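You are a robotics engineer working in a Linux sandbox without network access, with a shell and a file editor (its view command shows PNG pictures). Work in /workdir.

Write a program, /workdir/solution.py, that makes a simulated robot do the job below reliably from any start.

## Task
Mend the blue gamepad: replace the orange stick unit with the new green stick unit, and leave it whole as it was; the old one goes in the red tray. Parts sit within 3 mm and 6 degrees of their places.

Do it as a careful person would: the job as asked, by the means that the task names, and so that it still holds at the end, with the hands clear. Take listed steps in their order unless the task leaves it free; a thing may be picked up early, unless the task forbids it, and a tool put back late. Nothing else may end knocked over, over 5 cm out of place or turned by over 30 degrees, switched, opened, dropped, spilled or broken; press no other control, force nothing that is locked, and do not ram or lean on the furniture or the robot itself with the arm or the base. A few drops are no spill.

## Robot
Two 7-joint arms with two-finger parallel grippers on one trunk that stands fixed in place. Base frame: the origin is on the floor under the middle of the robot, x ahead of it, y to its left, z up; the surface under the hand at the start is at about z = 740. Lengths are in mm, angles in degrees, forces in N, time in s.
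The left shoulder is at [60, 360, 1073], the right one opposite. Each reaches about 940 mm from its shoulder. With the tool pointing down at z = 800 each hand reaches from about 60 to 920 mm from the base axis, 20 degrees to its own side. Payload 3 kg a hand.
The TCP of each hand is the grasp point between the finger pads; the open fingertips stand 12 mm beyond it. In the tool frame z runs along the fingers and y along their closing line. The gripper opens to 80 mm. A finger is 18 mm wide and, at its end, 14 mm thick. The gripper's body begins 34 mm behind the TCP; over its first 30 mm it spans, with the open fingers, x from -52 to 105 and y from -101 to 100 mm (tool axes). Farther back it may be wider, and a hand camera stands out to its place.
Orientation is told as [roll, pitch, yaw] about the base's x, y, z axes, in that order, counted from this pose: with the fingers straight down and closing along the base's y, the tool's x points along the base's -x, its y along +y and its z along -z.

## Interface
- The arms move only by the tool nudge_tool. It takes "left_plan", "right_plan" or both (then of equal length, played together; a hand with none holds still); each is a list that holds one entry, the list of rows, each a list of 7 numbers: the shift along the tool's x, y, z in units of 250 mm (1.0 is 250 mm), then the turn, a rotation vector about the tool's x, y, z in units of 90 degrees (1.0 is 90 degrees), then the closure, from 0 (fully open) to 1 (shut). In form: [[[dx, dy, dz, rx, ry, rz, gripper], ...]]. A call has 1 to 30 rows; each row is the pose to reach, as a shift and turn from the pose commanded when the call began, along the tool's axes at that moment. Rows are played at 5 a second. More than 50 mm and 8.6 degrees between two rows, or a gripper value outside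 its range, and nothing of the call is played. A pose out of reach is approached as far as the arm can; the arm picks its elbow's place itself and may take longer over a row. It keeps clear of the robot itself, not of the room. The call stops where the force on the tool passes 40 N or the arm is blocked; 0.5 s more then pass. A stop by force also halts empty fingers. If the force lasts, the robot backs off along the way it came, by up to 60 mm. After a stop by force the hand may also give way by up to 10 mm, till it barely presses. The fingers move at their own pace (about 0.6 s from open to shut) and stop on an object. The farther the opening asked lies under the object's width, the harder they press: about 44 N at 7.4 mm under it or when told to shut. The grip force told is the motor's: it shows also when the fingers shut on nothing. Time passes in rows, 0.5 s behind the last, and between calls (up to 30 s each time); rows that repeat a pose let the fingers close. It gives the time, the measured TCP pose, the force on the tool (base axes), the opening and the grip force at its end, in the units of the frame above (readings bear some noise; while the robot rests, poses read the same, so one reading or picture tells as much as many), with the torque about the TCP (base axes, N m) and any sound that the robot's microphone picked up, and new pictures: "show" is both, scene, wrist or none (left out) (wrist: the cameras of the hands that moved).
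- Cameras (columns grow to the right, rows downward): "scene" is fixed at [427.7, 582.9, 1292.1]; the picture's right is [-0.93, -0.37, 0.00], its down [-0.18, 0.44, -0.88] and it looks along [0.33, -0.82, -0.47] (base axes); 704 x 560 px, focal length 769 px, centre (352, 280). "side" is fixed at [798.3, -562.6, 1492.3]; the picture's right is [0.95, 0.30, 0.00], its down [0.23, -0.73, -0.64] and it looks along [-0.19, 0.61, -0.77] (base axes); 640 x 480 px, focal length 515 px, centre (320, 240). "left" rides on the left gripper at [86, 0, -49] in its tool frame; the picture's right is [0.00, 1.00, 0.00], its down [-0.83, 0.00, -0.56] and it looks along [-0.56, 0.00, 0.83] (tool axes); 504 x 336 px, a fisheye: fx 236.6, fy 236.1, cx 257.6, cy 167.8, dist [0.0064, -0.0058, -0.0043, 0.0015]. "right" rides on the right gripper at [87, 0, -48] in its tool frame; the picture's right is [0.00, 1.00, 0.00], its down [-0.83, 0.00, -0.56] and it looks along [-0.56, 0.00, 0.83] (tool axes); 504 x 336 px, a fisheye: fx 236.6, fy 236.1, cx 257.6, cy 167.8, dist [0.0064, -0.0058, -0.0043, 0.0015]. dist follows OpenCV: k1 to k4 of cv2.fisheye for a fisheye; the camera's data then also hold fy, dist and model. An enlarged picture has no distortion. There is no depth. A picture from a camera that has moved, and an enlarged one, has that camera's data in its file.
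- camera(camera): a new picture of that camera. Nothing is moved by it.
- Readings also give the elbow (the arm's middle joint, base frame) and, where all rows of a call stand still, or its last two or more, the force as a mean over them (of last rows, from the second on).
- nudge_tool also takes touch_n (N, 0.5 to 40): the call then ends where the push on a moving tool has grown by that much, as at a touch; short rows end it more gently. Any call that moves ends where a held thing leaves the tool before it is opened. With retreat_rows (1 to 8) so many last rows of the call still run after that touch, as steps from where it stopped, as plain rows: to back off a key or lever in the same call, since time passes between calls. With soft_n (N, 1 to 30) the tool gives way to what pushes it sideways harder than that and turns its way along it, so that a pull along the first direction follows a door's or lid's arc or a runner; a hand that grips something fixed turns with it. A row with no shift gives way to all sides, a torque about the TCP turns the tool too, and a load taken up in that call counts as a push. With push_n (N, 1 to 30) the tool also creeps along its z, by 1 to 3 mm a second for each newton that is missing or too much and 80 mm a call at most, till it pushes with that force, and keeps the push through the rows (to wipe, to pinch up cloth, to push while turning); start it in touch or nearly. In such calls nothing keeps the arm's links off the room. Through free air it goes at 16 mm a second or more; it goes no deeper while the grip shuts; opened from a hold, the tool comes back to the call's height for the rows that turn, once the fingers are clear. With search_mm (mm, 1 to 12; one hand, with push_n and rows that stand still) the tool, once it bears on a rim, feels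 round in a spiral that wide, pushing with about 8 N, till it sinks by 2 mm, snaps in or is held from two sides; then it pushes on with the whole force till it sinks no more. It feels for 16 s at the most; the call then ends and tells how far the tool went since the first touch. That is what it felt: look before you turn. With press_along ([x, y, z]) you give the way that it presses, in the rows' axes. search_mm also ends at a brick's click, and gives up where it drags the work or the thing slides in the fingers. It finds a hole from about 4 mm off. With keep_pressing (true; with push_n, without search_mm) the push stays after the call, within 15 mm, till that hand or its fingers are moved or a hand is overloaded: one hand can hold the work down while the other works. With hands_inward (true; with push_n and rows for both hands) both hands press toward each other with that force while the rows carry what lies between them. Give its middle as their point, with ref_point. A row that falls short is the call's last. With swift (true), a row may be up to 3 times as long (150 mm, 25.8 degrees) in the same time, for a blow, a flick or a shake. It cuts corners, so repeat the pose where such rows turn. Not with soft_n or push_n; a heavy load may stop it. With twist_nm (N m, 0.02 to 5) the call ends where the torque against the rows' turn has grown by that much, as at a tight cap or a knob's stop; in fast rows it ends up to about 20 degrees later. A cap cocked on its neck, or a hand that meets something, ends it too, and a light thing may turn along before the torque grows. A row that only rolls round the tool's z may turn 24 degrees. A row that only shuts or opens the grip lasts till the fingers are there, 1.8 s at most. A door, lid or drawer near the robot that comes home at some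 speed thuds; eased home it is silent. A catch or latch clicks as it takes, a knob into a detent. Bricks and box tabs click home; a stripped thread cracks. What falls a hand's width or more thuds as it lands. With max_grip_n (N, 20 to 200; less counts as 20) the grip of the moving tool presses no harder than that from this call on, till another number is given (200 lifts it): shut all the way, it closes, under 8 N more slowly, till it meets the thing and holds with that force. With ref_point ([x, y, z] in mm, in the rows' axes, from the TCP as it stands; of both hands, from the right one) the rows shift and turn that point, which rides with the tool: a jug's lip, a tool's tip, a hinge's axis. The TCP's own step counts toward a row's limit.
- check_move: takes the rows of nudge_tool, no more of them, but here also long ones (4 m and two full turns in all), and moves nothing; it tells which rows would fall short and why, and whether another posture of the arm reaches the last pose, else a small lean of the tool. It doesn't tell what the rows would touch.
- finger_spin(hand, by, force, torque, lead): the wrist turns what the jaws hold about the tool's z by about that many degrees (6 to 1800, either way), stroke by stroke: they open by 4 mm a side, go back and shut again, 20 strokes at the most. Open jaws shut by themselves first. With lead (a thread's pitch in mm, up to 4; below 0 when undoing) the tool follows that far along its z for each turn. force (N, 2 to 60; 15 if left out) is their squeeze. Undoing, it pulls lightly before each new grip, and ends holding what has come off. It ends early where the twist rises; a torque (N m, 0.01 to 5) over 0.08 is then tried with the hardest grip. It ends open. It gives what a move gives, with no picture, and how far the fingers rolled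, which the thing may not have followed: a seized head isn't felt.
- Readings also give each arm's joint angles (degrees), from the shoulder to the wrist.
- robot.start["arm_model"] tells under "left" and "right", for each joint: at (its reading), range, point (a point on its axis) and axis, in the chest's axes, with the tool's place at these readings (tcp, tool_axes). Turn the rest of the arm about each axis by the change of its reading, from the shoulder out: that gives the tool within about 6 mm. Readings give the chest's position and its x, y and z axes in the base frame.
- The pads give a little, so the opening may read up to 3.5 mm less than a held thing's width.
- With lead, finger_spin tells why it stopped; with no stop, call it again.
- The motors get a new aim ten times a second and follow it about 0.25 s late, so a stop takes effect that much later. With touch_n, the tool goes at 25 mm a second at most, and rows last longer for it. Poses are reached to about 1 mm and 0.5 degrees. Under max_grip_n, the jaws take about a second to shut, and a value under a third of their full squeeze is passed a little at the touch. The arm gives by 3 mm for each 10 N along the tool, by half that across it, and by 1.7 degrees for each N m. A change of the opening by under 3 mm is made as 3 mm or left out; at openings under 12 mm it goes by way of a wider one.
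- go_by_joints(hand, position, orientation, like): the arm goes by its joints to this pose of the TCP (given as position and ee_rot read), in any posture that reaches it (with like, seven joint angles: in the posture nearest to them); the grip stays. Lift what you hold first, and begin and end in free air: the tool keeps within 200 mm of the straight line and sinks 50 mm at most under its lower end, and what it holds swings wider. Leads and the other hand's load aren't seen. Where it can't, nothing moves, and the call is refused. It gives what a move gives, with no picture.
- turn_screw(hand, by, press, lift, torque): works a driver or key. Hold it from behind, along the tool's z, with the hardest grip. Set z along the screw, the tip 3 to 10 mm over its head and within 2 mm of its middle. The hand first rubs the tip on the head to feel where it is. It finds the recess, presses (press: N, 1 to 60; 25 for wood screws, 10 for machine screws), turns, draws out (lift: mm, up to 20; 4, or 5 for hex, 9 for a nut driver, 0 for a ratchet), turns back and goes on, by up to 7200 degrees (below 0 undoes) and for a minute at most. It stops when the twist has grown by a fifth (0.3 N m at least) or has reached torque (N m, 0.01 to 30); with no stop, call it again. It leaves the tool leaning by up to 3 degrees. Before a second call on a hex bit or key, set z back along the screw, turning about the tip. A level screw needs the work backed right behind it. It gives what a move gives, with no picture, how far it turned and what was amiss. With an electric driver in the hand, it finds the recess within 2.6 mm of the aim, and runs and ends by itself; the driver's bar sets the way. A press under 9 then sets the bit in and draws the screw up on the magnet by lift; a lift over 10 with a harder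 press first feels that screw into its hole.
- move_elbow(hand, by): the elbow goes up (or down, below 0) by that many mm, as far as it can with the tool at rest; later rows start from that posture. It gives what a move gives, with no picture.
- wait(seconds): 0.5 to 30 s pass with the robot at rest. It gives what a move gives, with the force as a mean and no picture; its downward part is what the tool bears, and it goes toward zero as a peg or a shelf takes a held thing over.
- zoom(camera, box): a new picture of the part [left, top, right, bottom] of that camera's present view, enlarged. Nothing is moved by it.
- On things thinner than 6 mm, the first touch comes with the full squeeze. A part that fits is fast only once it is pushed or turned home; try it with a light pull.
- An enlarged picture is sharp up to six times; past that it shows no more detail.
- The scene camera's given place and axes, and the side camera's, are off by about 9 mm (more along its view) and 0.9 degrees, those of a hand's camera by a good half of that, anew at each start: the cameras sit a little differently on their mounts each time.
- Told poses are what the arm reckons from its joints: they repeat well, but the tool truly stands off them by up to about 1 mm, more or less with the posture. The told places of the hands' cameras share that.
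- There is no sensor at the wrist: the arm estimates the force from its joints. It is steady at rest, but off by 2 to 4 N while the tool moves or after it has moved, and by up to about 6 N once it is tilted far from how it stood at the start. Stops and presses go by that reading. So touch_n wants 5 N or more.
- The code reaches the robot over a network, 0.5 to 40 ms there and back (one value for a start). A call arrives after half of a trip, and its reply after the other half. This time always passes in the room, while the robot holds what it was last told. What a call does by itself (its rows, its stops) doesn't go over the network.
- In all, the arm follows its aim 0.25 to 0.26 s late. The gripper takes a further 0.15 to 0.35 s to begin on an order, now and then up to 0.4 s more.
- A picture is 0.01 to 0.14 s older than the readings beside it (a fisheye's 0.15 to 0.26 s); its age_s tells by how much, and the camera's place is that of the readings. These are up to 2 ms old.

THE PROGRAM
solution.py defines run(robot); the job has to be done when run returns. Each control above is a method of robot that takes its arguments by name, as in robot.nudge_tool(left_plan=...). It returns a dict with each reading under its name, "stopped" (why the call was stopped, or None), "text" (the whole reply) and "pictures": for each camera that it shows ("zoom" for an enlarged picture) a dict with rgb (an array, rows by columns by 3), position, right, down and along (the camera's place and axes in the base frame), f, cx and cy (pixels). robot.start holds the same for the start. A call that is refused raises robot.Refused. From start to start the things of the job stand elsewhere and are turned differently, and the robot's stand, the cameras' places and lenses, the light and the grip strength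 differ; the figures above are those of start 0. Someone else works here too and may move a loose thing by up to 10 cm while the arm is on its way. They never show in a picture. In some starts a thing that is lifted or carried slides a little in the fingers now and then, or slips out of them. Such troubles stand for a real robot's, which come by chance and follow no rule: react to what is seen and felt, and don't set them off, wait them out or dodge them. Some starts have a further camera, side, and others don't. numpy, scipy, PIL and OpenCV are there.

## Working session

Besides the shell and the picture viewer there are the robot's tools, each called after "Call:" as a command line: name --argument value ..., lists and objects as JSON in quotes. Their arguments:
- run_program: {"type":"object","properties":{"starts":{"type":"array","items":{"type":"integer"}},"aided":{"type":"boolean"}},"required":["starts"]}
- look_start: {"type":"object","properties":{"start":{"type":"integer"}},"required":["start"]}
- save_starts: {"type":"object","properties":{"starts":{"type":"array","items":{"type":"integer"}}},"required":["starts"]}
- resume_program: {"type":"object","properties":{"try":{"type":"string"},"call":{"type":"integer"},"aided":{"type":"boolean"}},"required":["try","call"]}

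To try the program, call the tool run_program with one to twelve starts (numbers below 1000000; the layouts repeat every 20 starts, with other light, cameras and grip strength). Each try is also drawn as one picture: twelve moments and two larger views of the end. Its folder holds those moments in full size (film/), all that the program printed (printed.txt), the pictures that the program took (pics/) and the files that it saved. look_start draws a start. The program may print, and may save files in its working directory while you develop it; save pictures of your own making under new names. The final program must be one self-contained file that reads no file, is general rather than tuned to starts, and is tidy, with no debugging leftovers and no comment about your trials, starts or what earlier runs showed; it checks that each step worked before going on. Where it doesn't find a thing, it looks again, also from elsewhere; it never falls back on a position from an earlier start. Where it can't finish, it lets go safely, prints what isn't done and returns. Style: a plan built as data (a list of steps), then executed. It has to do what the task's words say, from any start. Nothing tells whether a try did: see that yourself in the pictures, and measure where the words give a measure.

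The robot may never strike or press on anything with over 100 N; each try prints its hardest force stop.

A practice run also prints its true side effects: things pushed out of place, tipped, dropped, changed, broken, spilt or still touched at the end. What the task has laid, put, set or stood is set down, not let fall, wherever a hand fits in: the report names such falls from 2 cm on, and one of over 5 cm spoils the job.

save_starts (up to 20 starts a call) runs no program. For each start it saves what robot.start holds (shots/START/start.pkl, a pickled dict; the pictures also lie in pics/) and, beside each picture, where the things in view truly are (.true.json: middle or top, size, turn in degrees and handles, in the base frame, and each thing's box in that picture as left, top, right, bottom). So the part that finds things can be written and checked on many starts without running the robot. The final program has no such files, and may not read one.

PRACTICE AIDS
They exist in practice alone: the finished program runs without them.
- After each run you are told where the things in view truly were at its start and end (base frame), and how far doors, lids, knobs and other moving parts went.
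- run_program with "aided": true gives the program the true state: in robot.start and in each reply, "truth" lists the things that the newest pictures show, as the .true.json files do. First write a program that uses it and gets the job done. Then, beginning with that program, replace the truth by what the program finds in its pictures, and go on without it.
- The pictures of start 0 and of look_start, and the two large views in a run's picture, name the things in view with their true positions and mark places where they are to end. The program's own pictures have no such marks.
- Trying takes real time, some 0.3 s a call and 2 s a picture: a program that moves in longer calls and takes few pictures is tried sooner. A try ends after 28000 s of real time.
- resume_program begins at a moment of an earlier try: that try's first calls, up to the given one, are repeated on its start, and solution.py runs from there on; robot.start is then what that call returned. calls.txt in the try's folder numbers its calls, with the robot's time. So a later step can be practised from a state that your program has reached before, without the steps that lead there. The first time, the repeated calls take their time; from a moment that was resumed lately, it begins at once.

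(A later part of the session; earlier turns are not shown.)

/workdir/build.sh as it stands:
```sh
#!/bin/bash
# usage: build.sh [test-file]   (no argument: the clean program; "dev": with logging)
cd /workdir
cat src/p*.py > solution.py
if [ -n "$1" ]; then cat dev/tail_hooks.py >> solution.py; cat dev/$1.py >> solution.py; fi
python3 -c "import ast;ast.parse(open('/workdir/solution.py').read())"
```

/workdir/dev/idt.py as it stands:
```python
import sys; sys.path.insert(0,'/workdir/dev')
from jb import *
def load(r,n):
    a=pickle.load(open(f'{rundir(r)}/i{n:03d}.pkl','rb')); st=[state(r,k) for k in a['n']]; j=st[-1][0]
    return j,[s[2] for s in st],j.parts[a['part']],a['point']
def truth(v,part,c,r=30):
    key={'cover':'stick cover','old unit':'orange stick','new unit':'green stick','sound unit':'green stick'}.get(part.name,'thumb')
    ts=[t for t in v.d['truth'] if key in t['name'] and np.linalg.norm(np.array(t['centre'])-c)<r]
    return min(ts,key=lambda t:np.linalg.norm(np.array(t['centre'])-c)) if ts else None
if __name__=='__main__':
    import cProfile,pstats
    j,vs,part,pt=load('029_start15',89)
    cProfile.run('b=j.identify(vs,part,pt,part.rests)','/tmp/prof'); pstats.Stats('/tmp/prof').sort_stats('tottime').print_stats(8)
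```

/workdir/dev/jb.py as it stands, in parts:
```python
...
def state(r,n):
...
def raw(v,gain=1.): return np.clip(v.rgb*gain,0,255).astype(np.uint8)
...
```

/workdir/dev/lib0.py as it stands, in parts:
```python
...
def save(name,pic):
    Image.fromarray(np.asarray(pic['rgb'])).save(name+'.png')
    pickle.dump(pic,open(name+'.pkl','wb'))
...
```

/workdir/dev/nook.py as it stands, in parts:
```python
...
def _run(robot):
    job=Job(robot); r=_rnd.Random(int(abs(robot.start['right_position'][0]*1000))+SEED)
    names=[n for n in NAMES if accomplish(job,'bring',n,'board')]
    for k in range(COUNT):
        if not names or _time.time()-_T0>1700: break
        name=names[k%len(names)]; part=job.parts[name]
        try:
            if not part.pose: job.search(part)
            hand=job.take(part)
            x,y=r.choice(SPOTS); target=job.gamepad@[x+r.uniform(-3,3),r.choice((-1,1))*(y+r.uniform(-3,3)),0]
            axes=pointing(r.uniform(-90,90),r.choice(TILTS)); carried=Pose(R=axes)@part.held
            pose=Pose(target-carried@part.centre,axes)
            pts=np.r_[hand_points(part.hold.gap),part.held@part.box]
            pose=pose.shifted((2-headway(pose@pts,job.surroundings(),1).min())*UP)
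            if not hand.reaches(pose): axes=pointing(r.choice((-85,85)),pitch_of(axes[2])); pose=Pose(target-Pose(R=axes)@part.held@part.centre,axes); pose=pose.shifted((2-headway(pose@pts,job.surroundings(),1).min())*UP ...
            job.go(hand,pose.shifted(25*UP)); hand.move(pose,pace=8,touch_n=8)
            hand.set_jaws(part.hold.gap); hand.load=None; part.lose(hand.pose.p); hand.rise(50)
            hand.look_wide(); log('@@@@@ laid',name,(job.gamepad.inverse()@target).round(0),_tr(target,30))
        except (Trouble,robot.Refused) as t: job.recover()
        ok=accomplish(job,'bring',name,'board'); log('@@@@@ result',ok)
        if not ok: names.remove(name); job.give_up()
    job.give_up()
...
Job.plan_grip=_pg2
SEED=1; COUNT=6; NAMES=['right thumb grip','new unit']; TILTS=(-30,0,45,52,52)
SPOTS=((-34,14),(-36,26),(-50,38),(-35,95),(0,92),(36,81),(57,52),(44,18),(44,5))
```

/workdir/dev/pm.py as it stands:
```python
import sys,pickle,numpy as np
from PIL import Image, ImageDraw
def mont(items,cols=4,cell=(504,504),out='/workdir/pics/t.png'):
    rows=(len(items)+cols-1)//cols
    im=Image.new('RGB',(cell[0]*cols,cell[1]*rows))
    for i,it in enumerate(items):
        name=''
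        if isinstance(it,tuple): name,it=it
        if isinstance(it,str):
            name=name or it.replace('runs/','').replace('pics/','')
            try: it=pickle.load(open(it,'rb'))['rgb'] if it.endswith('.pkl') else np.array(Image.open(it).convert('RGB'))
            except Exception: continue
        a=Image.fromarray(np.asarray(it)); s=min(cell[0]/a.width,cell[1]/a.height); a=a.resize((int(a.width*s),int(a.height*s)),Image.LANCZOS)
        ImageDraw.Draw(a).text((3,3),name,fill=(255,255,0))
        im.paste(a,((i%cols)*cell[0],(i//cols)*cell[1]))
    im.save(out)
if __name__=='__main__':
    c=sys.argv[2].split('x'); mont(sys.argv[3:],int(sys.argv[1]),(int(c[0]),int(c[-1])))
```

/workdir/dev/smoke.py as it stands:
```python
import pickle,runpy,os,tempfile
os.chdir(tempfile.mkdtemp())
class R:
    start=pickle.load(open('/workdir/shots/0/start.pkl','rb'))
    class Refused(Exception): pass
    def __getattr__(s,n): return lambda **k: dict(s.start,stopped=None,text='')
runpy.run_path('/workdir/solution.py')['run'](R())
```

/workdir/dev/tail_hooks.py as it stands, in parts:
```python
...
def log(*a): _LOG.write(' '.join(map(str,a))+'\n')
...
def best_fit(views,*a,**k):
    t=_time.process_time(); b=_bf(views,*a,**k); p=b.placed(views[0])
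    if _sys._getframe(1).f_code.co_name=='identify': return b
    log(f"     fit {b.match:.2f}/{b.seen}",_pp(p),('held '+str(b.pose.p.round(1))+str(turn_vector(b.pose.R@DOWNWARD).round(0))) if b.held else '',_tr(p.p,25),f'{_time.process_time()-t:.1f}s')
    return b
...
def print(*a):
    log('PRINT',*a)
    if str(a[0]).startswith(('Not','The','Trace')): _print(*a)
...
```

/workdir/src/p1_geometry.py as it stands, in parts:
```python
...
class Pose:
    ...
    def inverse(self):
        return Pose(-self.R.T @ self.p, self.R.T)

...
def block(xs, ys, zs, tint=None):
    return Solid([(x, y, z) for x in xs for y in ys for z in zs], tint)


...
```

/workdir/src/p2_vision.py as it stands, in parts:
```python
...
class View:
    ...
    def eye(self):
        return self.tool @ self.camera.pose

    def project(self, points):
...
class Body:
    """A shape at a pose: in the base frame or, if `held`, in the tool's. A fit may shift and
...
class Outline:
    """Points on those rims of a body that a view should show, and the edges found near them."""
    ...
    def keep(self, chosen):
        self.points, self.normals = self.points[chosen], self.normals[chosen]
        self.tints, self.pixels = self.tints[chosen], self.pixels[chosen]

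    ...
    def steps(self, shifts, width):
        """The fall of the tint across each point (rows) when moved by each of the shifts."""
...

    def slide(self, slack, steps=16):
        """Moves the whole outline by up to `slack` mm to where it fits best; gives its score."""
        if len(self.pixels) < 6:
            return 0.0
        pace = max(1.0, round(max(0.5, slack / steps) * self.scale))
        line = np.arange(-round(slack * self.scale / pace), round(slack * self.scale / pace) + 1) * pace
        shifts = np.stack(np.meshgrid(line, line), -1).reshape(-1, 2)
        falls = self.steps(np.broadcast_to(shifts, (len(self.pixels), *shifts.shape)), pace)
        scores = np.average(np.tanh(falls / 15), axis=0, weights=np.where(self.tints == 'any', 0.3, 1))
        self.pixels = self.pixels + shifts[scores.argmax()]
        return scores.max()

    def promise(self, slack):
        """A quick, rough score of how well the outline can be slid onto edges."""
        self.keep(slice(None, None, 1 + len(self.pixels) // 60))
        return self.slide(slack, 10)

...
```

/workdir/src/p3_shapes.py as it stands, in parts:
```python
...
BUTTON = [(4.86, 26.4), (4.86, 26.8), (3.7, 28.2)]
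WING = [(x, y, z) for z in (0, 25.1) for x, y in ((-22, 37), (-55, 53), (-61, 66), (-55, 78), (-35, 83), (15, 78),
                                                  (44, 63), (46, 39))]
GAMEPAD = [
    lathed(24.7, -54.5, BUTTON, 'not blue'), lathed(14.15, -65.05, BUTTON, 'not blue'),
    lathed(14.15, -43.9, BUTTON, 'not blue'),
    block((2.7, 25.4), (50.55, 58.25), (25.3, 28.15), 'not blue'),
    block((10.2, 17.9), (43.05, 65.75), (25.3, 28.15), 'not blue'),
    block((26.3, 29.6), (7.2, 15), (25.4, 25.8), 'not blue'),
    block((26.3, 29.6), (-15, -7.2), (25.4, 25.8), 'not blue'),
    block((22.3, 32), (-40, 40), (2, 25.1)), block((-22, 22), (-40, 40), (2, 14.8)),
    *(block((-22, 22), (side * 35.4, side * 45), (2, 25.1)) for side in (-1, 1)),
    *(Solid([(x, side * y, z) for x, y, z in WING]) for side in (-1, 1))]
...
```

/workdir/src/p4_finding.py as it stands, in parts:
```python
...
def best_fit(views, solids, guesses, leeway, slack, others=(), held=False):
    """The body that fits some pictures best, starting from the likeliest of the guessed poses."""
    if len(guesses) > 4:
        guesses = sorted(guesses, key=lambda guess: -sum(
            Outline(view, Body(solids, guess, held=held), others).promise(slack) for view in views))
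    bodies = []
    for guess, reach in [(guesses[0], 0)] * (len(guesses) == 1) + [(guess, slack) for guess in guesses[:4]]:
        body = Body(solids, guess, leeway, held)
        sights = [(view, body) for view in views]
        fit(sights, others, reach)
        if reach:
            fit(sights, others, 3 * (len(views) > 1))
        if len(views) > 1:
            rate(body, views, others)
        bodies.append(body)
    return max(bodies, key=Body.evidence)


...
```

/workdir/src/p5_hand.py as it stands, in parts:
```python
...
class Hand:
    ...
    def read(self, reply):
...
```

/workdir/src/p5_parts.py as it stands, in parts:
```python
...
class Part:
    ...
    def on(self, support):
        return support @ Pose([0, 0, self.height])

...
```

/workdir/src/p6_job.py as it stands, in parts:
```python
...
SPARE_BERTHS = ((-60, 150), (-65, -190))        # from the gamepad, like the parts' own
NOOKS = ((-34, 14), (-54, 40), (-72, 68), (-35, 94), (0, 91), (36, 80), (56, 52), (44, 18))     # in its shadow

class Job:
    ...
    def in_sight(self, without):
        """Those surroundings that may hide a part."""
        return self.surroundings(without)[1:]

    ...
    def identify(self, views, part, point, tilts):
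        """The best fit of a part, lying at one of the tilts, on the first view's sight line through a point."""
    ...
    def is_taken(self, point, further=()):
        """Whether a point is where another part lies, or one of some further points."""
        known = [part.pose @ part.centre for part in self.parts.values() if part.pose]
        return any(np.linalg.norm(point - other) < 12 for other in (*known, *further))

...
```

View /workdir/pics/t.png

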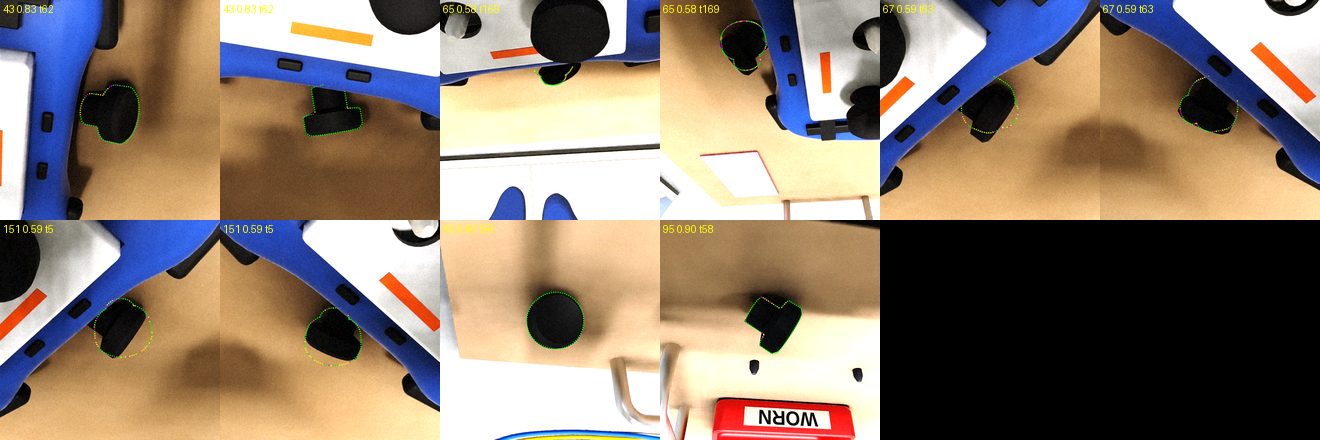

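```bash
cd /workdir && cat > dev/outl.py <<'E'
exec(open('/workdir/dev/jb.py').read().split("if __name__")[0])
from PIL import Image
def top(r,n,z,k=3.6):
    j,h,v=state(r,n)
    xs=np.arange(70,-80,-1/k); ys=np.arange(92,-92,-1/k)
    X,Y=np.meshgrid(xs,ys,indexing='ij'); P=j.gamepad@np.stack([X,Y,np.full_like(X,z)],-1)
    im=cv2.remap(raw(v,1.3),v.project(P).astype(np.float32),None,cv2.INTER_LINEAR)
    px=lambda p:np.stack([(92-p[:,1])*k,(70-p[:,0])*k],-1)
    for g in range(-80,81,20):
        for a in ([[g,-92],[g,92]],[[-80,g],[70,g]]):
            q=px(np.array(a,float)).astype(int); ov=im.copy(); cv2.line(ov,tuple(q[0]),tuple(q[1]),(255,255,255),1); im=cv2.addWeighted(ov,.25,im,.75,0)
    for s in GAMEPAD[7:]:
        cv2.polylines(im,[(cv2.convexHull(px(s.points).astype(np.float32))*16).astype(np.int32)],True,(255,255,0),1,cv2.LINE_AA,4)
    e=j.gamepad.inverse()@v.eye.p; print(r,n,e)
    return im
ims=[top(a.split('/')[0],int(a.split('/')[1]),float(a.split('/')[2])) for a in sys.argv[1:]]
rows=[np.hstack(ims[i:i+2]) for i in range(0,len(ims),2)]
Image.fromarray(np.vstack(rows)).save('/workdir/pics/t.png')
E
python3 dev/outl.py 037_start57/4/22 037_start57/5/22 037_start57/6/22 037_start57/1/22 2>&1 | tail -4; grep -n "  view" runs/039_start12/log.txt | grep lookouts
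```

```text
  File "/workdir/dev/outl.py", line 6, in top
    X,Y=np.meshgrid(xs,ys,indexing='ij'); P=j.gamepad@np.stack([X,Y,np.full_like(X,z)],-1)
                                            ~~~~~~~~~^~~~~~~~~~~~~~~~~~~~~~~~~~~~~~~~~~~~~
ValueError: matmul: Input operand 0 does not have enough dimensions (has 0, gufunc core with signature (n?,k),(k,m?)->(n?,m?) requires 1)
3:  view 1 right lookouts<<genexpr>
44:  view 11 right lookouts<search
99:  view 23 right lookouts<search
162:  view 46 right lookouts<search
218:  view 69 right lookouts<search
277:  view 94 right lookouts<search
310:  view 109 right lookouts<search
361:  view 131 right lookouts<search
416:  view 155 right lookouts<search
474:  view 180 right lookouts<<genexpr>
481:  view 182 right lookouts<search
```

```bash
cd /workdir && grep "  view" runs/039_start12/log.txt | sed -n '70,76p' | cut -c1-60 >/dev/null; python3 dev/outl.py 037_start57/6/20 039_start12/70/20 039_start12/69/20 037_start57/5/20 2>&1 | tail -4
```

```text
037_start57 6 [-101.41   -0.04  151.56]
039_start12 70 [-108.88    7.81  295.95]
039_start12 69 [-108.88    7.81  295.85]
037_start57 5 [  -0.14 -100.54  166.2 ]
```

View /workdir/pics/t.png

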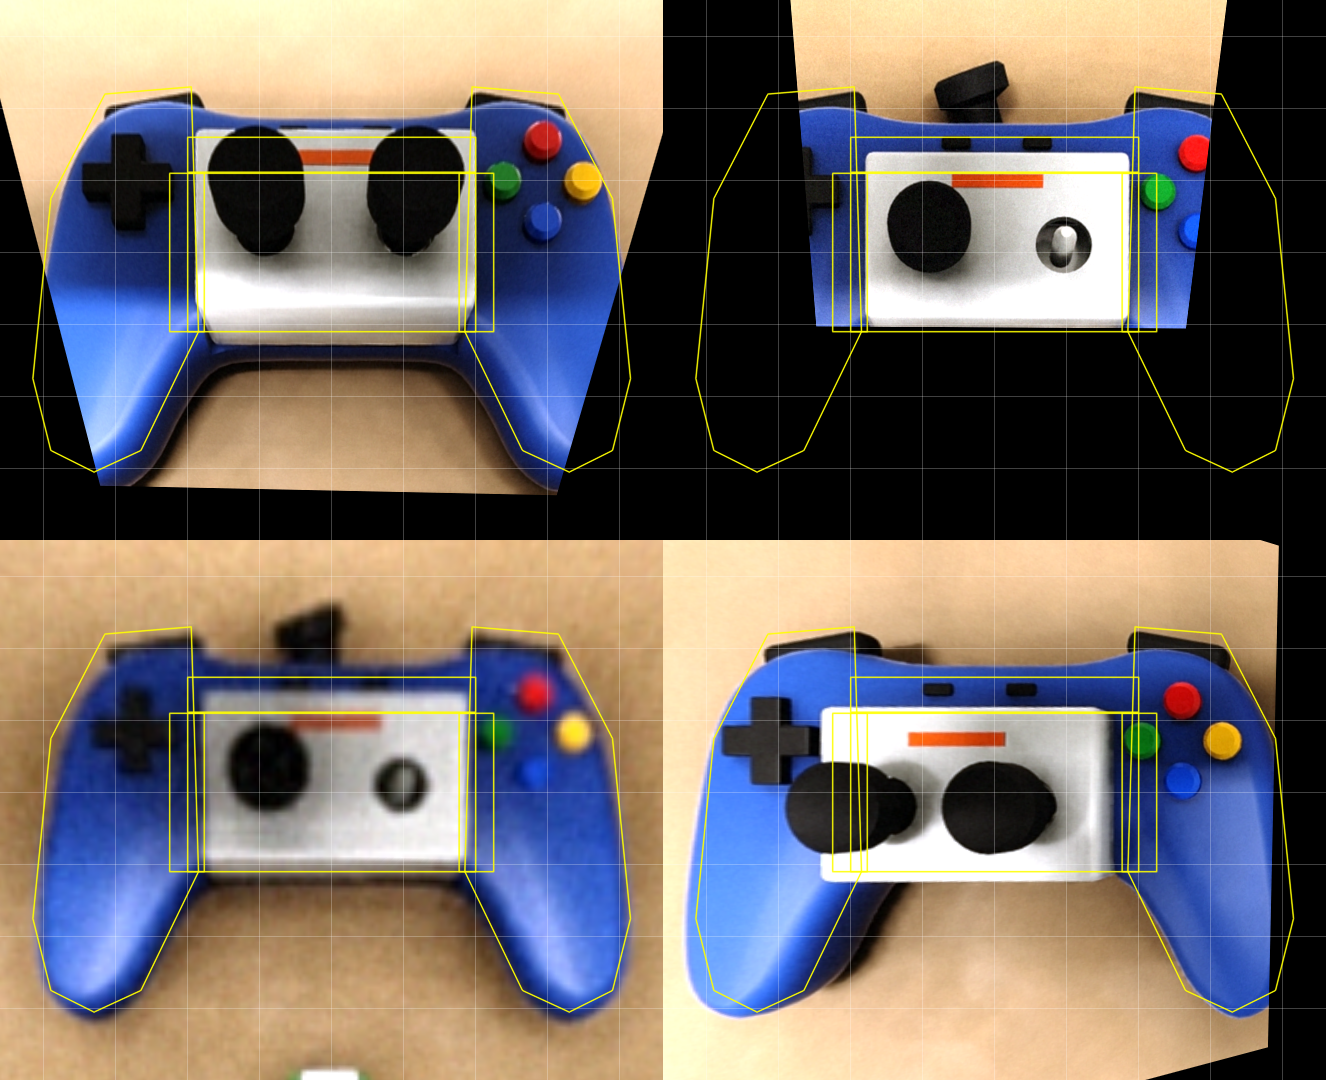

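```bash
cd /workdir && python3 - <<'E'
p='src/p3_shapes.py'; s=open(p).read()
a="""    block((22.3, 32), (-40, 40), (2, 25.1)), block((-22, 22), (-40, 40), (2, 14.8)),
"""
b="""    block((22.3, 36), (-40, 40), (2, 25.1)), block((-25, 22), (-40, 40), (2, 14.8)),
    *(block((30, 45), (side * 30, side * 65), (2, 23)) for side in (-1, 1)),
"""
assert a in s; s=s.replace(a,b)
a="((-22, 37), (-55, 53), (-61, 66), (-55, 78), (-35, 83), (15, 78),\n                                                  (44, 63), (46, 39))"
b="((-25, 36), (-55, 51), (-63, 65), (-57, 79), (-35, 83), (15, 78),\n                                                  (41, 62), (41, 39))"
assert a in s; s=s.replace(a,b)
open(p,'w').write(s)
E
sed -i 's/(56, 52), (44, 18))/(56, 52), (48, 16))/; s/NOOKS = ((-34, 14)/NOOKS = ((-37, 14)/' src/p6_job.py
cat > /tmp/q.py <<'E'
import sys; sys.path.insert(0,'/workdir/dev')
from idt import *
j,vs,part,pt=load('039_start12',43); T=j.identify(vs,part,pt,part.rests).pose; print(T@part.centre,T.R[:,2])
for n in (65,67,151):
    j,vs,part,pt=load('039_start12',n); print(n,pt)
    o=j.in_sight(part)
    b=best_fit(vs,part.solids,[T],(9,9,3,9,9,9),3,o); print('  from truth',round(b.match,2),b.seen,b.pose@part.centre,b.pose.R[:,2])
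    import jb
    bf=jb.best_fit
    def spy(views,solids,guesses,leeway,slack,others=(),held=False):
        sc=np.array([sum(Outline(v,Body(solids,g),others).promise(slack) for v in views) for g in guesses])
        d=np.array([np.degrees(np.arccos(min(1,g.R[:,2]@T.R[:,2]))) for g in guesses])
        order=np.argsort(-sc); print('   ',len(guesses),[(int(d[i]),round(sc[i],2),int((guesses[i]@part.centre)[2])) for i in order[:9]])
        b=bf(views,solids,guesses,leeway,slack,others,held); print('    ->',round(b.match,2),b.seen,b.pose@part.centre,b.pose.R[:,2]); return b
    jb.best_fit=spy
    j.identify(vs,part,pt,[66]); jb.best_fit=bf
E
python3 /tmp/q.py
```

```text
[676.28 -93.45 754.11] [0.83 0.3  0.47]
65 [676.5  -94.38 756.48]
  from truth 0.8 111 [676.24 -93.39 754.38] [0.84 0.34 0.42]
    36 [(124, np.float64(1.93), 754), (102, np.float64(1.92), 754), (115, np.float64(1.91), 754), (128, np.float64(1.91), 754), (53, np.float64(1.89), 754), (124, np.float64(1.88), 754), (18, np.float64(1.86), 754), (53, np.float64(1.83), 754), (35, np.float64(1.83), 754)]
    -> 0.59 95 [678.56 -91.68 753.57] [-0.49 -0.78  0.39]
67 [680.61 -92.   750.5 ]
  from truth 0.87 126 [676.16 -93.29 754.38] [0.86 0.29 0.42]
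    36 [(128, np.float64(1.96), 754), (124, np.float64(1.95), 754), (124, np.float64(1.95), 754), (115, np.float64(1.95), 754), (102, np.float64(1.94), 754), (18, np.float64(1.94), 754), (115, np.float64(1.94), 754), (87, np.float64(1.93), 754), (35, np.float64(1.92), 754)]
    -> 0.65 108 [680.33 -92.09 751.12] [-0.9   0.15  0.41]
151 [680.38 -92.   751.84]
  from truth 0.85 126 [676.4  -93.45 754.13] [0.85 0.3  0.44]
    36 [(128, np.float64(1.97), 754), (115, np.float64(1.96), 754), (124, np.float64(1.96), 754), (18, np.float64(1.96), 754), (124, np.float64(1.96), 754), (115, np.float64(1.95), 754), (102, np.float64(1.94), 754), (35, np.float64(1.93), 754), (87, np.float64(1.93), 754)]
    -> 0.85 126 [676.4  -93.45 754.14] [0.85 0.3  0.44]
```

```bash
cd /workdir && cat > dev/prom.py <<'E'
import sys; sys.path.insert(0,'/workdir/dev')
from idt import *
import jb,os
def slide(self, slack, steps=16, sat=15):
    if len(self.pixels) < 6: return 0.0
    pace = max(1.0, round(max(0.5, slack / steps) * self.scale))
    line = np.arange(-round(slack * self.scale / pace), round(slack * self.scale / pace) + 1) * pace
    shifts = np.stack(np.meshgrid(line, line), -1).reshape(-1, 2)
    falls = self.steps(np.broadcast_to(shifts, (len(self.pixels), *shifts.shape)), pace)
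    scores = np.average(np.tanh(falls / sat), axis=0, weights=np.where(self.tints == 'any', 0.3, 1))
    self.pixels = self.pixels + shifts[scores.argmax()]
    return scores.max()
def mk(f):
    def promise(self,slack):
        self.keep(slice(None, None, 1 + len(self.pixels) // 60)); return f(self,slack)
    return promise
V={'old':mk(lambda o,s:slide(o,s,10)),
   'sat50':mk(lambda o,s:slide(o,s,10,50)),
   'two':mk(lambda o,s:slide(o,s,10)+slide(o,3,4)),
   'two40':mk(lambda o,s:slide(o,s,10,40)+slide(o,3,4,25))}
def one(c):
    r,n=c; j,vs,part,pt=load(r,n); t=truth(vs[-1],part,pt,16) if vs[-1].d['truth'] else None
    if not t or j.is_taken(np.array(t['centre'],float)): return None
    out=[]
    for k,f in V.items():
        Outline.promise=f; b=j.identify(vs,part,pt,part.rests); cen=b.pose@part.centre
        out.append((b.match,np.linalg.norm(cen-t['centre']),abs(b.pose.tilt-t['tilt'])))
    return r,n,part.name,t['tilt'],out
if __name__=='__main__':
    from multiprocessing import Pool
    cs=[];seen=set()
    for f in sorted(glob.glob('/workdir/runs/0[23][0-9]_*/i*.pkl')):
        r=f.split('/')[-2]
        if r<'029' or r[:3] in('030','037'): continue
        a=pickle.load(open(f,'rb'))
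        if isinstance(a['n'],list) and len(a['n'])==2:
            k=(r,a['part'],tuple((a['point']/8).round()),a['n'][0] if r[:3] in('038','039') else 0)
            if k not in seen: seen.add(k); cs.append((r,int(f[-7:-4])))
    print(len(cs),flush=True); good=np.zeros(len(V)); N=0
    def safe(c):
        try: return one(c)
        except Exception as e: return None
    with Pool(2) as p:
        for o in p.imap(safe,cs):
            if not o: continue
            ok=[m>0.7 and e<4 and d<15 for m,e,d in o[4]]; good+=ok; N+=1
            if not all(ok): print(o[0],o[1],o[2][:6],o[3],' | '.join(f'{m:.2f} {e:.0f} {d:.0f}' for m,e,d in o[4]),flush=True)
    print(N,dict(zip(V,good)))
E
timeout 570 python3 dev/prom.py > /tmp/prom.txt 2>&1; cat /tmp/prom.txt
```

```text
208
029_start12 47 old un 0 0.00 23 73 | 0.85 2 1 | 0.70 15 90 | 0.70 15 90
029_start12 49 old un 0 0.61 10 88 | 0.84 2 2 | 0.61 10 88 | 0.84 2 2
029_start12 57 old un 0 0.63 12 91 | 0.82 2 1 | 0.58 23 90 | 0.82 2 1
029_start12 68 old un 0 0.88 2 1 | 0.89 2 1 | 0.51 18 10 | 0.88 2 1
029_start12 73 old un 0 0.65 15 91 | 0.84 2 1 | 0.65 15 91 | 0.83 2 1
036_start17 60 new un 97 0.98 0 0 | 0.98 0 0 | 0.98 0 0 | 0.39 13 84
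036_start17 88 new un 97 0.61 13 82 | 0.63 14 84 | 0.61 13 82 | 0.54 15 5
036_start17 92 new un 97 0.36 20 92 | 0.96 0 0 | 0.96 0 0 | 0.96 0 0
036_start17 100 new un 97 0.96 1 0 | 0.96 1 0 | 0.96 1 0 | 0.42 14 87
038_start12 85 right  64 0.59 3 107 | 0.59 3 107 | 0.59 3 107 | 0.83 2 0
038_start12 143 right  64 0.58 3 107 | 0.83 3 0 | 0.83 3 0 | 0.83 3 0
039_start12 151 right  64 0.85 2 0 | 0.60 4 32 | 0.85 2 0 | 0.85 2 0
111 {'old': np.float64(103.0), 'sat50': np.float64(108.0), 'two': np.float64(104.0), 'two40': np.float64(107.0)}
```

```bash
cd /workdir && python3 - <<'E'
p='src/p2_vision.py'; s=open(p).read()
s=s.replace("    def slide(self, slack, steps=16):\n        \"\"\"Moves the whole outline by up to `slack` mm to where it fits best; gives its score.\"\"\"",
"    def slide(self, slack, steps=16, contrast=15):\n        \"\"\"Moves the whole outline by up to `slack` mm to where it fits best; gives its score.\n        An edge counts in full from about `contrast` on.\"\"\"")
s=s.replace("np.tanh(falls / 15)","np.tanh(falls / contrast)").replace("return self.slide(slack, 10)","return self.slide(slack, 10, 50)")
open(p,'w').write(s)
p='src/p4_finding.py'; s=open(p).read()
s=s.replace("for guess in guesses[:4]]","for guess in guesses[:4 * len(views)]]")
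open(p,'w').write(s)
p='dev/prom.py'; s=open(p).read()
a=s.index("V={"); b=s.index("def one")
s=s[:a]+"V={'sat50x8':mk(lambda o,s:slide(o,s,10,50)),'sat90x8':mk(lambda o,s:slide(o,s,10,90))}\n"+s[b:]
open(p,'w').write(s)
E
timeout 570 python3 dev/prom.py 2>&1
```

```text
208
036_start17 88 new un 97 0.63 14 84 | 0.63 14 84
111 {'sat50x8': np.float64(110.0), 'sat90x8': np.float64(110.0)}
```

```bash
cd /workdir && sed -i "s/^    for k in range(COUNT):/    r.shuffle(names)\n    for k in range(COUNT):/; s/SEED=1; COUNT=6/SEED=2; COUNT=6/; s/_T0>1700/_T0>1500/; s/(44,18),(44,5))/(48,18),(48,5))/; s/SPOTS=((-34,14),(-36,26)/SPOTS=((-37,14),(-38,24)/" dev/nook.py && ./build.sh && python3 dev/smoke.py | tail -1 | cut -c1-60; ./build.sh nook
```

```text
Not done: stand the green unit ready; take off the right thu
```

Call:
run_program --starts '[1,2,4,8,12,13,17,18]' --aided true

```text
start 1: the program ran to its end; ended at 189 s after 584 calls; force stops 0; side effects: none; picture: runs/040_start1/film.png
truly, at the start (base frame, mm): green stick unit middle [772.0, 44.0, 761.0], turned -173.0 degrees; black thumb grip middle [626.0, -132.0, 787.0], turned -90.0 degrees; black thumb grip middle [626.0, -167.0, 787.0], turned -90.0 degrees; stick cover middle [629.0, -150.0, 771.0], turned -90.0 degrees; mend tray top [710.0, -345.0, 750.0], turned -90.0 degrees; red tray middle [710.0, -345.0, 757.0], turned -90.0 degrees; blue gamepad middle [622.0, -150.0, 760.0], turned -90.0 degrees; brown work board middle [650.0, -150.0, 762.0], turned -90.0 degrees; yellow cloth middle [599.0, 401.0, 763.0], its own corners [[598.0, 408.0, 741.0], [569.0, 307.0, 741.0], [582.0, 377.0, 800.0], [620.0, 519.0, 741.0]], 22% lying open; blue jack plug middle [738.0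, -576.0, 746.0], turned -90.0 degrees; blue patch lead middle [603.0, -678.0, 742.0]; yellow patch lead middle [628.0, -678.0, 742.0]; yellow jack plug middle [766.0, -594.0, 746.0], turned -90.0 degrees; white patch lead middle [654.0, -678.0, 742.0]
truly, at the end (base frame, mm): green stick unit middle [569.0, 2.0, 761.0], turned -90.0 degrees; green stick unit middle [626.0, -168.0, 772.0], turned -90.0 degrees; black thumb grip middle [626.0, -133.0, 787.0], turned -90.0 degrees; black thumb grip middle [565.0, -364.0, 754.0], turned -90.0 degrees; stick cover middle [629.0, -150.0, 771.0], turned -90.0 degrees; mend tray top [710.0, -345.0, 750.0], turned -90.0 degrees; yellow cloth middle [599.0, 401.0, 763.0], its own corners [[598.0, 408.0, 741.0], [569.0, 307.0, 741.0], [582.0, 377.0, 800.0], [620.0, 519.0, 741.0]], 22% lying open; red tray middle [710.0, -345.0, 757.0], turned -90.0 degrees; blue patch lead middle [603.0, -678.0, 742.0]; yellow patch lead middle [628.0, -678.0, 742.0]; blue jack plug middle [738.0, -576.0, 746.0], turned -90.0 degrees; white patch lead middle [654.0, -678.0, 742.0]; blue gamepad middle [622.0, -150.0, 760.0], turned -90.0 degrees; red patch lead middle [681.0, -678.0, 742.0]; yellow jack plug middle [766.0, -594.0, 746.0], turned -90.0 degrees; brown work board middle [650.0, -150.0, 762.0], turned -90.0 degrees

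start 2: the program ran to its end; ended at 368 s after 317 calls; force stops 0; side effects: none; picture: runs/040_start2/film.png
truly, at the start (base frame, mm): green stick unit middle [759.0, 45.0, 761.0], turned -22.0 degrees; black thumb grip middle [676.0, 118.0, 787.0], turned -90.0 degrees; black thumb grip middle [676.0, 83.0, 787.0], turned -90.0 degrees; stick cover middle [679.0, 100.0, 771.0], turned -90.0 degrees; mend tray top [760.0, -95.0, 750.0], turned -90.0 degrees; red tray middle [760.0, -95.0, 757.0], turned -90.0 degrees; blue gamepad middle [671.0, 100.0, 760.0], turned -90.0 degrees; blue jack plug middle [788.0, -326.0, 746.0], turned -90.0 degrees; brown work board middle [700.0, 100.0, 762.0], turned -90.0 degrees; blue patch lead middle [653.0, -428.0, 742.0]; yellow jack plug middle [816.0, -344.0, 746.0], turned -90.0 degrees; yellow patch lead middle [679.0, -428.0, 742.0]
truly, at the end (base frame, mm): green stick unit middle [609.0, -71.0, 761.0], turned 160.0 degrees; black thumb grip middle [676.0, 118.0, 787.0], turned -90.0 degrees; black thumb grip middle [614.0, -120.0, 754.0], turned -91.0 degrees; stick cover middle [679.0, 100.0, 771.0], turned -90.0 degrees; mend tray top [760.0, -95.0, 750.0], turned -90.0 degrees; blue patch lead middle [653.0, -428.0, 742.0]; yellow patch lead middle [679.0, -428.0, 742.0]; white patch lead middle [704.0, -428.0, 742.0]; red patch lead middle [731.0, -428.0, 742.0]; yellow cloth middle [649.0, 652.0, 763.0], its own corners [[647.0, 658.0, 741.0], [619.0, 557.0, 741.0], [631.0, 627.0, 800.0], [670.0, 770.0, 741.0]], 22% lying open; green patch lead middle [758.0, -428.0, 742.0]; blue jack plug middle [788.0, -530.0, 746.0], turned -90.0 degrees; blue jack plug middle [788.0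, -326.0, 746.0], turned -90.0 degrees; yellow jack plug middle [816.0, -512.0, 746.0], turned -90.0 degrees; yellow jack plug middle [816.0, -344.0, 746.0], turned -90.0 degrees; white jack plug middle [845.0, -494.0, 746.0], turned -90.0 degrees

start 4: the program ran to its end; ended at 307 s after 592 calls; force stops 0; side effects: none; picture: runs/040_start4/film.png
truly, at the start (base frame, mm): green stick unit middle [817.0, 111.0, 761.0], turned 168.0 degrees; black thumb grip middle [676.0, -82.0, 787.0], turned -90.0 degrees; black thumb grip middle [676.0, -117.0, 787.0], turned -90.0 degrees; stick cover middle [679.0, -100.0, 771.0], turned -90.0 degrees; mend tray top [760.0, -295.0, 750.0], turned -90.0 degrees; blue gamepad middle [672.0, -100.0, 760.0], turned -90.0 degrees; yellow cloth middle [649.0, 451.0, 763.0], its own corners [[648.0, 458.0, 741.0], [619.0, 357.0, 741.0], [632.0, 427.0, 800.0], [670.0, 569.0, 741.0]], 22% lying open; red tray middle [760.0, -295.0, 757.0], turned -90.0 degrees; brown work board middle [700.0, -100.0, 762.0], turned -90.0 degrees; blue patch lead middle [653.0, -628.0, 742.0]; yellow patch lead middle [678.0, -628.0, 742.0]; blue jack plug middle [788.0, -526.0, 746.0], turned -90.0 degrees; white patch lead middle [704.0, -628.0, 742.0]; red patch lead middle [731.0, -628.0, 742.0]
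truly, at the end (base frame, mm): green stick unit middle [619.0, 50.0, 761.0], turned -20.0 degrees; green stick unit middle [676.0, -118.0, 772.0], turned -90.0 degrees; black thumb grip middle [676.0, -83.0, 787.0], turned -90.0 degrees; black thumb grip middle [615.0, -316.0, 754.0], turned -90.0 degrees; stick cover middle [679.0, -100.0, 771.0], turned -90.0 degrees; mend tray top [760.0, -295.0, 750.0], turned -90.0 degrees; yellow cloth middle [649.0, 451.0, 763.0], its own corners [[648.0, 458.0, 741.0], [619.0, 357.0, 741.0], [632.0, 427.0, 800.0], [670.0, 569.0, 741.0]], 22% lying open; blue patch lead middle [653.0, -628.0, 742.0]; yellow patch lead middle [678.0, -628.0, 742.0]; white patch lead middle [704.0, -628.0, 742.0]; red tray middle [760.0, -295.0, 757.0], turned -90.0 degrees; red patch lead middle [731.0, -628.0, 742.0]; blue jack plug middle [788.0, -526.0, 746.0], turned -90.0 degrees; green patch lead middle [758.0, -628.0, 742.0]; yellow jack plug middle [816.0, -544.0, 746.0], turned -90.0 degrees

start 8: the program ran to its end; ended at 379 s after 324 calls; force stops 0; side effects: none; picture: runs/040_start8/film.png
truly, at the start (base frame, mm): green stick unit middle [698.0, 62.0, 761.0], turned 86.0 degrees; black thumb grip middle [626.0, 68.0, 787.0], turned -90.0 degrees; black thumb grip middle [626.0, 33.0, 787.0], turned -90.0 degrees; stick cover middle [629.0, 50.0, 771.0], turned -90.0 degrees; mend tray top [710.0, -145.0, 750.0], turned -90.0 degrees; blue gamepad middle [622.0, 50.0, 760.0], turned -90.0 degrees; brown work board middle [650.0, 50.0, 762.0], turned -90.0 degrees; red tray middle [710.0, -145.0, 757.0], turned -90.0 degrees; yellow cloth middle [599.0, 601.0, 763.0], its own corners [[598.0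, 608.0, 741.0], [569.0, 507.0, 741.0], [582.0, 577.0, 800.0], [620.0, 719.0, 741.0]], 22% lying open; blue jack plug middle [738.0, -376.0, 746.0], turned -90.0 degrees; blue gamepad leaflet middle [907.0, 25.0, 873.0], turned -89.0 degrees; blue patch lead middle [603.0, -478.0, 742.0]; yellow patch lead middle [628.0, -478.0, 742.0]; white patch lead middle [654.0, -478.0, 742.0]; yellow jack plug middle [766.0, -394.0, 746.0], turned -90.0 degrees; red patch lead middle [681.0, -478.0, 742.0]
truly, at the end (base frame, mm): green stick unit middle [545.0, 51.0, 761.0], turned 90.0 degrees; green stick unit middle [626.0, 32.0, 772.0], turned -90.0 degrees; black thumb grip middle [626.0, 67.0, 787.0], turned -90.0 degrees; black thumb grip middle [564.0, -140.0, 754.0], turned -63.0 degrees; stick cover middle [629.0, 50.0, 771.0], turned -90.0 degrees; mend tray top [710.0, -145.0, 750.0], turned -90.0 degrees; blue patch lead middle [603.0, -478.0, 742.0]; yellow patch lead middle [628.0, -478.0, 742.0]; white patch lead middle [654.0, -478.0, 742.0]; yellow cloth middle [599.0, 601.0, 763.0], its own corners [[598.0, 608.0, 741.0], [569.0, 507.0, 741.0], [582.0, 577.0, 800.0], [620.0, 719.0, 741.0]], 22% lying open; red patch lead middle [681.0, -478.0, 742.0]; green patch lead middle [708.0, -478.0, 742.0]; blue jack plug middle [738.0, -376.0, 746.0], turned -90.0 degrees; yellow jack plug middle [766.0, -394.0, 746.0], turned -90.0 degrees; blue jack plug middle [738.0, -580.0, 746.0], turned -90.0 degrees; yellow jack plug middle [766.0, -562.0, 746.0], turned -90.0 degrees

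start 12: the program ran to its end; ended at 415 s after 335 calls; force stops 0; side effects: none; picture: runs/040_start12/film.png
truly, at the start (base frame, mm): green stick unit middle [722.0, -137.0, 761.0], turned -173.0 degrees; black thumb grip middle [626.0, -82.0, 787.0], turned -90.0 degrees; black thumb grip middle [626.0, -117.0, 787.0], turned -90.0 degrees; stick cover middle [629.0, -100.0, 771.0], turned -90.0 degrees; mend tray top [710.0, -295.0, 750.0], turned -90.0 degrees; blue gamepad middle [622.0, -100.0, 760.0], turned -90.0 degrees; brown work board middle [650.0, -100.0, 762.0], turned -90.0 degrees; blue gamepad leaflet middle [904.0, -75.0, 873.0], turned -92.0 degrees; red tray middle [710.0, -295.0, 757.0], turned -90.0 degrees; yellow cloth middle [599.0, 452.0, 763.0], its own corners [[597.0, 458.0, 741.0], [569.0, 357.0, 741.0], [582.0, 427.0, 800.0], [620.0, 570.0, 741.0]], 22% lying open
truly, at the end (base frame, mm): green stick unit middle [570.0, 51.0, 761.0], turned -20.0 degrees; black thumb grip middle [626.0, -82.0, 787.0], turned -90.0 degrees; black thumb grip middle [564.0, -313.0, 754.0], turned -74.0 degrees; stick cover middle [629.0, -100.0, 771.0], turned -90.0 degrees; mend tray top [710.0, -295.0, 750.0], turned -90.0 degrees; yellow cloth middle [599.0, 452.0, 763.0], its own corners [[597.0, 458.0, 741.0], [569.0, 357.0, 741.0], [582.0, 427.0, 800.0], [620.0, 570.0, 741.0]], 22% lying open; blue patch lead middle [604.0, -628.0, 742.0]; yellow patch lead middle [629.0, -628.0, 742.0]; red tray middle [710.0, -295.0, 757.0], turned -90.0 degrees; white patch lead middle [654.0, -628.0, 742.0]; blue jack plug middle [738.0, -526.0, 746.0], turned -90.0 degrees; red patch lead middle [681.0, -628.0,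 742.0]; green patch lead middle [708.0, -628.0, 742.0]; yellow jack plug middle [766.0, -544.0, 746.0], turned -90.0 degrees; white jack plug middle [795.0, -562.0, 746.0], turned -90.0 degrees; blue gamepad middle [622.0, -100.0, 760.0], turned -90.0 degrees

start 13: the program ran to its end; ended at 594 s after 457 calls; force stops 0; side effects: none; picture: runs/040_start13/film.png
truly, at the start (base frame, mm): green stick unit middle [706.0, 32.0, 761.0], turned 75.0 degrees; black thumb grip middle [626.0, -32.0, 787.0], turned -90.0 degrees; black thumb grip middle [626.0, -67.0, 787.0], turned -90.0 degrees; stick cover middle [629.0, -50.0, 771.0], turned -90.0 degrees; mend tray top [710.0, -245.0, 750.0], turned -90.0 degrees; blue gamepad middle [622.0, -50.0, 760.0], turned -90.0 degrees; brown work board middle [650.0, -50.0, 762.0], turned -90.0 degrees; red tray middle [710.0, -245.0, 757.0], turned -90.0 degrees; blue gamepad leaflet middle [896.0, -31.0, 873.0], turned -90.0 degrees
truly, at the end (base frame, mm): green stick unit middle [545.0, -49.0, 761.0], turned -88.0 degrees; green stick unit middle [626.0, -68.0, 772.0], turned -90.0 degrees; black thumb grip middle [626.0, -32.0, 787.0], turned -90.0 degrees; black thumb grip middle [594.0, -34.0, 754.0], turned -170.0 degrees; stick cover middle [629.0, -50.0, 771.0], turned -90.0 degrees; mend tray top [710.0, -245.0, 750.0], turned -90.0 degrees; blue gamepad middle [621.0, -50.0, 760.0], turned -90.0 degrees; red tray middle [710.0, -245.0, 757.0], turned -90.0 degrees; brown work board middle [650.0, -50.0, 762.0], turned -90.0 degrees; yellow cloth middle [599.0, 502.0, 763.0], its own corners [[597.0, 508.0, 741.0], [569.0, 407.0, 741.0], [582.0, 477.0, 800.0], [620.0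, 620.0, 741.0]], 22% lying open; blue gamepad leaflet middle [896.0, -31.0, 873.0], turned -90.0 degrees; blue jack plug middle [738.0, -476.0, 746.0], turned -90.0 degrees; yellow jack plug middle [766.0, -494.0, 746.0], turned -90.0 degrees; blue patch lead middle [604.0, -578.0, 742.0]; white jack plug middle [795.0, -512.0, 746.0], turned -90.0 degrees; yellow patch lead middle [629.0, -578.0, 742.0]
RuntimeError: dev time guard

start 17: the program ran to its end; ended at 410 s after 323 calls; force stops 0; side effects: none; picture: runs/040_start17/film.png
truly, at the start (base frame, mm): green stick unit middle [654.0, 181.0, 761.0], turned 15.0 degrees; black thumb grip middle [626.0, 18.0, 787.0], turned -90.0 degrees; black thumb grip middle [626.0, -17.0, 787.0], turned -90.0 degrees; stick cover middle [629.0, 0.0, 771.0], turned -90.0 degrees; mend tray top [710.0, -195.0, 750.0], turned -90.0 degrees; blue gamepad middle [622.0, 0.0, 760.0], turned -90.0 degrees; brown work board middle [650.0, 0.0, 762.0], turned -90.0 degrees; red tray middle [710.0, -195.0, 757.0], turned -90.0 degrees; blue jack plug middle [738.0, -426.0, 746.0], turned -90.0 degrees; blue patch lead middle [603.0, -528.0, 742.0]; yellow patch lead middle [628.0, -528.0, 742.0]; yellow jack plug middle [766.0, -444.0, 746.0], turned -90.0 degrees; white patch lead middle [654.0, -528.0, 742.0]; yellow cloth middle [599.0, 551.0, 763.0], its own corners [[598.0, 558.0, 741.0], [569.0, 457.0, 741.0], [582.0, 527.0, 800.0], [620.0, 669.0, 741.0]], 22% lying open; red patch lead middle [681.0, -528.0, 742.0]; blue gamepad leaflet middle [919.0, 5.0, 873.0], turned -92.0 degrees
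truly, at the end (base frame, mm): green stick unit middle [544.0, 2.0, 761.0], turned 15.0 degrees; green stick unit middle [626.0, -18.0, 772.0], turned -90.0 degrees; black thumb grip middle [626.0, 17.0, 787.0], turned -90.0 degrees; black thumb grip middle [564.0, -215.0, 754.0], turned -170.0 degrees; stick cover middle [629.0, 0.0, 771.0], turned -90.0 degrees; mend tray top [710.0, -195.0, 750.0], turned -90.0 degrees; yellow cloth middle [599.0, 551.0, 763.0], its own corners [[598.0, 558.0, 741.0], [569.0, 457.0, 741.0], [582.0, 527.0, 800.0], [620.0, 669.0, 741.0]], 22% lying open; blue patch lead middle [603.0, -528.0, 742.0]; yellow patch lead middle [628.0, -528.0, 742.0]; white patch lead middle [654.0, -528.0, 742.0]; red patch lead middle [681.0, -528.0, 742.0]; green patch lead middle [708.0, -528.0, 742.0]; blue jack plug middle [738.0, -426.0, 746.0], turned -90.0 degrees; yellow jack plug middle [766.0, -444.0, 746.0], turned -90.0 degrees; white jack plug middle [794.0, -462.0, 746.0], turned -90.0 degrees; red tray middle [710.0, -195.0, 757.0], turned -90.0 degrees

start 18: the program ran to its end; ended at 367 s after 304 calls; force stops 0; side effects: none; picture: runs/040_start18/film.png
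truly, at the start (base frame, mm): green stick unit middle [823.0, -67.0, 761.0], turned 78.0 degrees; black thumb grip middle [726.0, -32.0, 787.0], turned -90.0 degrees; black thumb grip middle [726.0, -67.0, 787.0], turned -90.0 degrees; stick cover middle [729.0, -50.0, 771.0], turned -90.0 degrees; mend tray top [810.0, -245.0, 750.0], turned -90.0 degrees; blue gamepad middle [722.0, -50.0, 760.0], turned -90.0 degrees; brown work board middle [750.0, -50.0, 762.0], turned -90.0 degrees
truly, at the end (base frame, mm): green stick unit middle [645.0, -49.0, 761.0], turned 90.0 degrees; green stick unit middle [710.0, -90.0, 772.0], turned -105.0 degrees; black thumb grip middle [663.0, -240.0, 754.0], turned -146.0 degrees; black thumb grip middle [663.0, 103.0, 755.0], turned -98.0 degrees; stick cover middle [718.0, -74.0, 771.0], turned -105.0 degrees; orange stick unit middle [719.0, -56.0, 772.0], turned -105.0 degrees; mend tray top [810.0, -245.0, 750.0], turned -90.0 degrees; yellow cloth middle [699.0, 501.0, 763.0], its own corners [[698.0, 508.0, 741.0], [669.0, 407.0, 741.0], [682.0, 477.0, 800.0], [720.0, 619.0, 741.0]], 22% lying open; blue patch lead middle [703.0, -578.0, 742.0]; yellow patch lead middle [728.0, -578.0, 742.0]; white patch lead middle [754.0, -578.0, 742.0]; red patch lead middle [781.0, -578.0, 742.0]; green patch lead middle [808.0, -578.0, 742.0]; blue jack plug middle [838.0, -476.0, 746.0], turned -90.0 degrees
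```

```bash
cd /workdir; cat > dev/nooksum.sh <<'E'
for d in runs/$1_*; do echo "## $d"; awk '/^  view/{v=$2} /@@@@@|!!!!!/{print "v" v, substr($0,7)} /^     plan/{ if ($0 !~ /tilt 0 \[0. 0. 0.\]/) {s=$0; sub(/.*Hold\(line=/,"",s); sub(/, shut.*\) tilt/," t",s); sub(/ \[.*/,"",s); sub(/width=[0-9.]*, /,"",s); if (s!=l) print "v" v, "plan", s; l=s} }' $d/log.txt | sed 's/right thumb grip/thumb/; s/ *blue\[[^ ]*//; s/ *stick\[[^ ]*//' | cut -c1-90 | uniq -f1; done
E
bash dev/nooksum.sh 040
```

```text
## runs/040_start1
v24 the left hand did not get where it was sent
v28 result True
## runs/040_start12
v22 laid new unit [-37. -93.   0.] green[594,-203,761]y10t0
v30 result True
v33 laid thumb [51.  5.  0.] black[680,-94,754]y-164t0
v46 plan None, gap=26 t 0
v50 result True
v53 laid new unit [58. 54.  0.] green[688,-53,755]y5t90
v57 plan (0, 0, 1), gap=43 t 91
v58 the new unit is no longer where it was
v62 plan None, gap=18 t 90
v63 plan None, gap=18 t 91
v73 result True
## runs/040_start13
v21 laid thumb [-36.  14.   0.] 
v29 plan None, gap=36 t 90
v30 plan None, gap=36 t 91
v40 plan None, gap=36 t 0
v44 result True
v47 laid new unit [ 45. -15.   0.] green[680,-58,761]y-69t0
v56 result True
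v59 laid thumb [-52.  37.   0.] black[594,-34,754]y-170t180
v134 =accomplish(job,'bring',name,'board'); log('@@@@@ result',ok)
## runs/040_start17
v22 laid new unit [-34. -15.   0.] 
v28 plan None, gap=18 t 91
v32 result True
v35 laid thumb [ 48. -17.   0.] black[677,-17,754]y116t0
v48 plan None, gap=26 t 179
v49 the thumb is no longer where it was
v62 plan None, gap=26 t 0
v66 result True
v69 laid new unit [-48. -39.   0.] green[565,-22,755]y-119t90
v73 plan None, gap=18 t 90
v74 plan None, gap=18 t 91
v77 result True
## runs/040_start18
v21 laid new unit [35. 83.  0.] green[762,33,761]y175t0
v29 result True
v32 laid thumb [50. -4.  0.] black[781,-80,754]y-85t180
v46 plan None, gap=26 t 134
v47 plan None, gap=36 t 134
v53 plan None, gap=36 t 180
v54 plan None, gap=36 t 179
v66 plan None, gap=36 t 6
v70 result True
## runs/040_start2
v21 the right hand did not get where it was sent
v25 result True
v28 laid new unit [-40.  17.   0.] 
v32 plan None, gap=18 t 91
v33 the fingers did not shut on the new unit
v38 plan (0, 0, 1), gap=43 t 91
v39 plan (0, 0, 1), gap=43 t 90
v46 plan None, gap=18 t 90
v50 result True
v52 the thumb has slipped out of the fingers
v60 result True
## runs/040_start4
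v25 laid new unit [-52. -40.   0.] green[625,-123,755]y30t90
v29 plan None, gap=18 t 90
v30 plan None, gap=18 t 92
v30 the fingers did not shut on the new unit
v34 plan None, gap=18 t 90
v35 plan None, gap=18 t 91
v45 result True
## runs/040_start8
v21 laid new unit [-40.  12.   0.] green[589,62,761]y124t0
v29 result True
v32 laid thumb [ 48. -18.   0.] black[691,12,754]y-54t180
v46 plan None, gap=36 t 180
v54 plan None, gap=36 t 179
v77 plan None, gap=36 t 64
v81 result True
```

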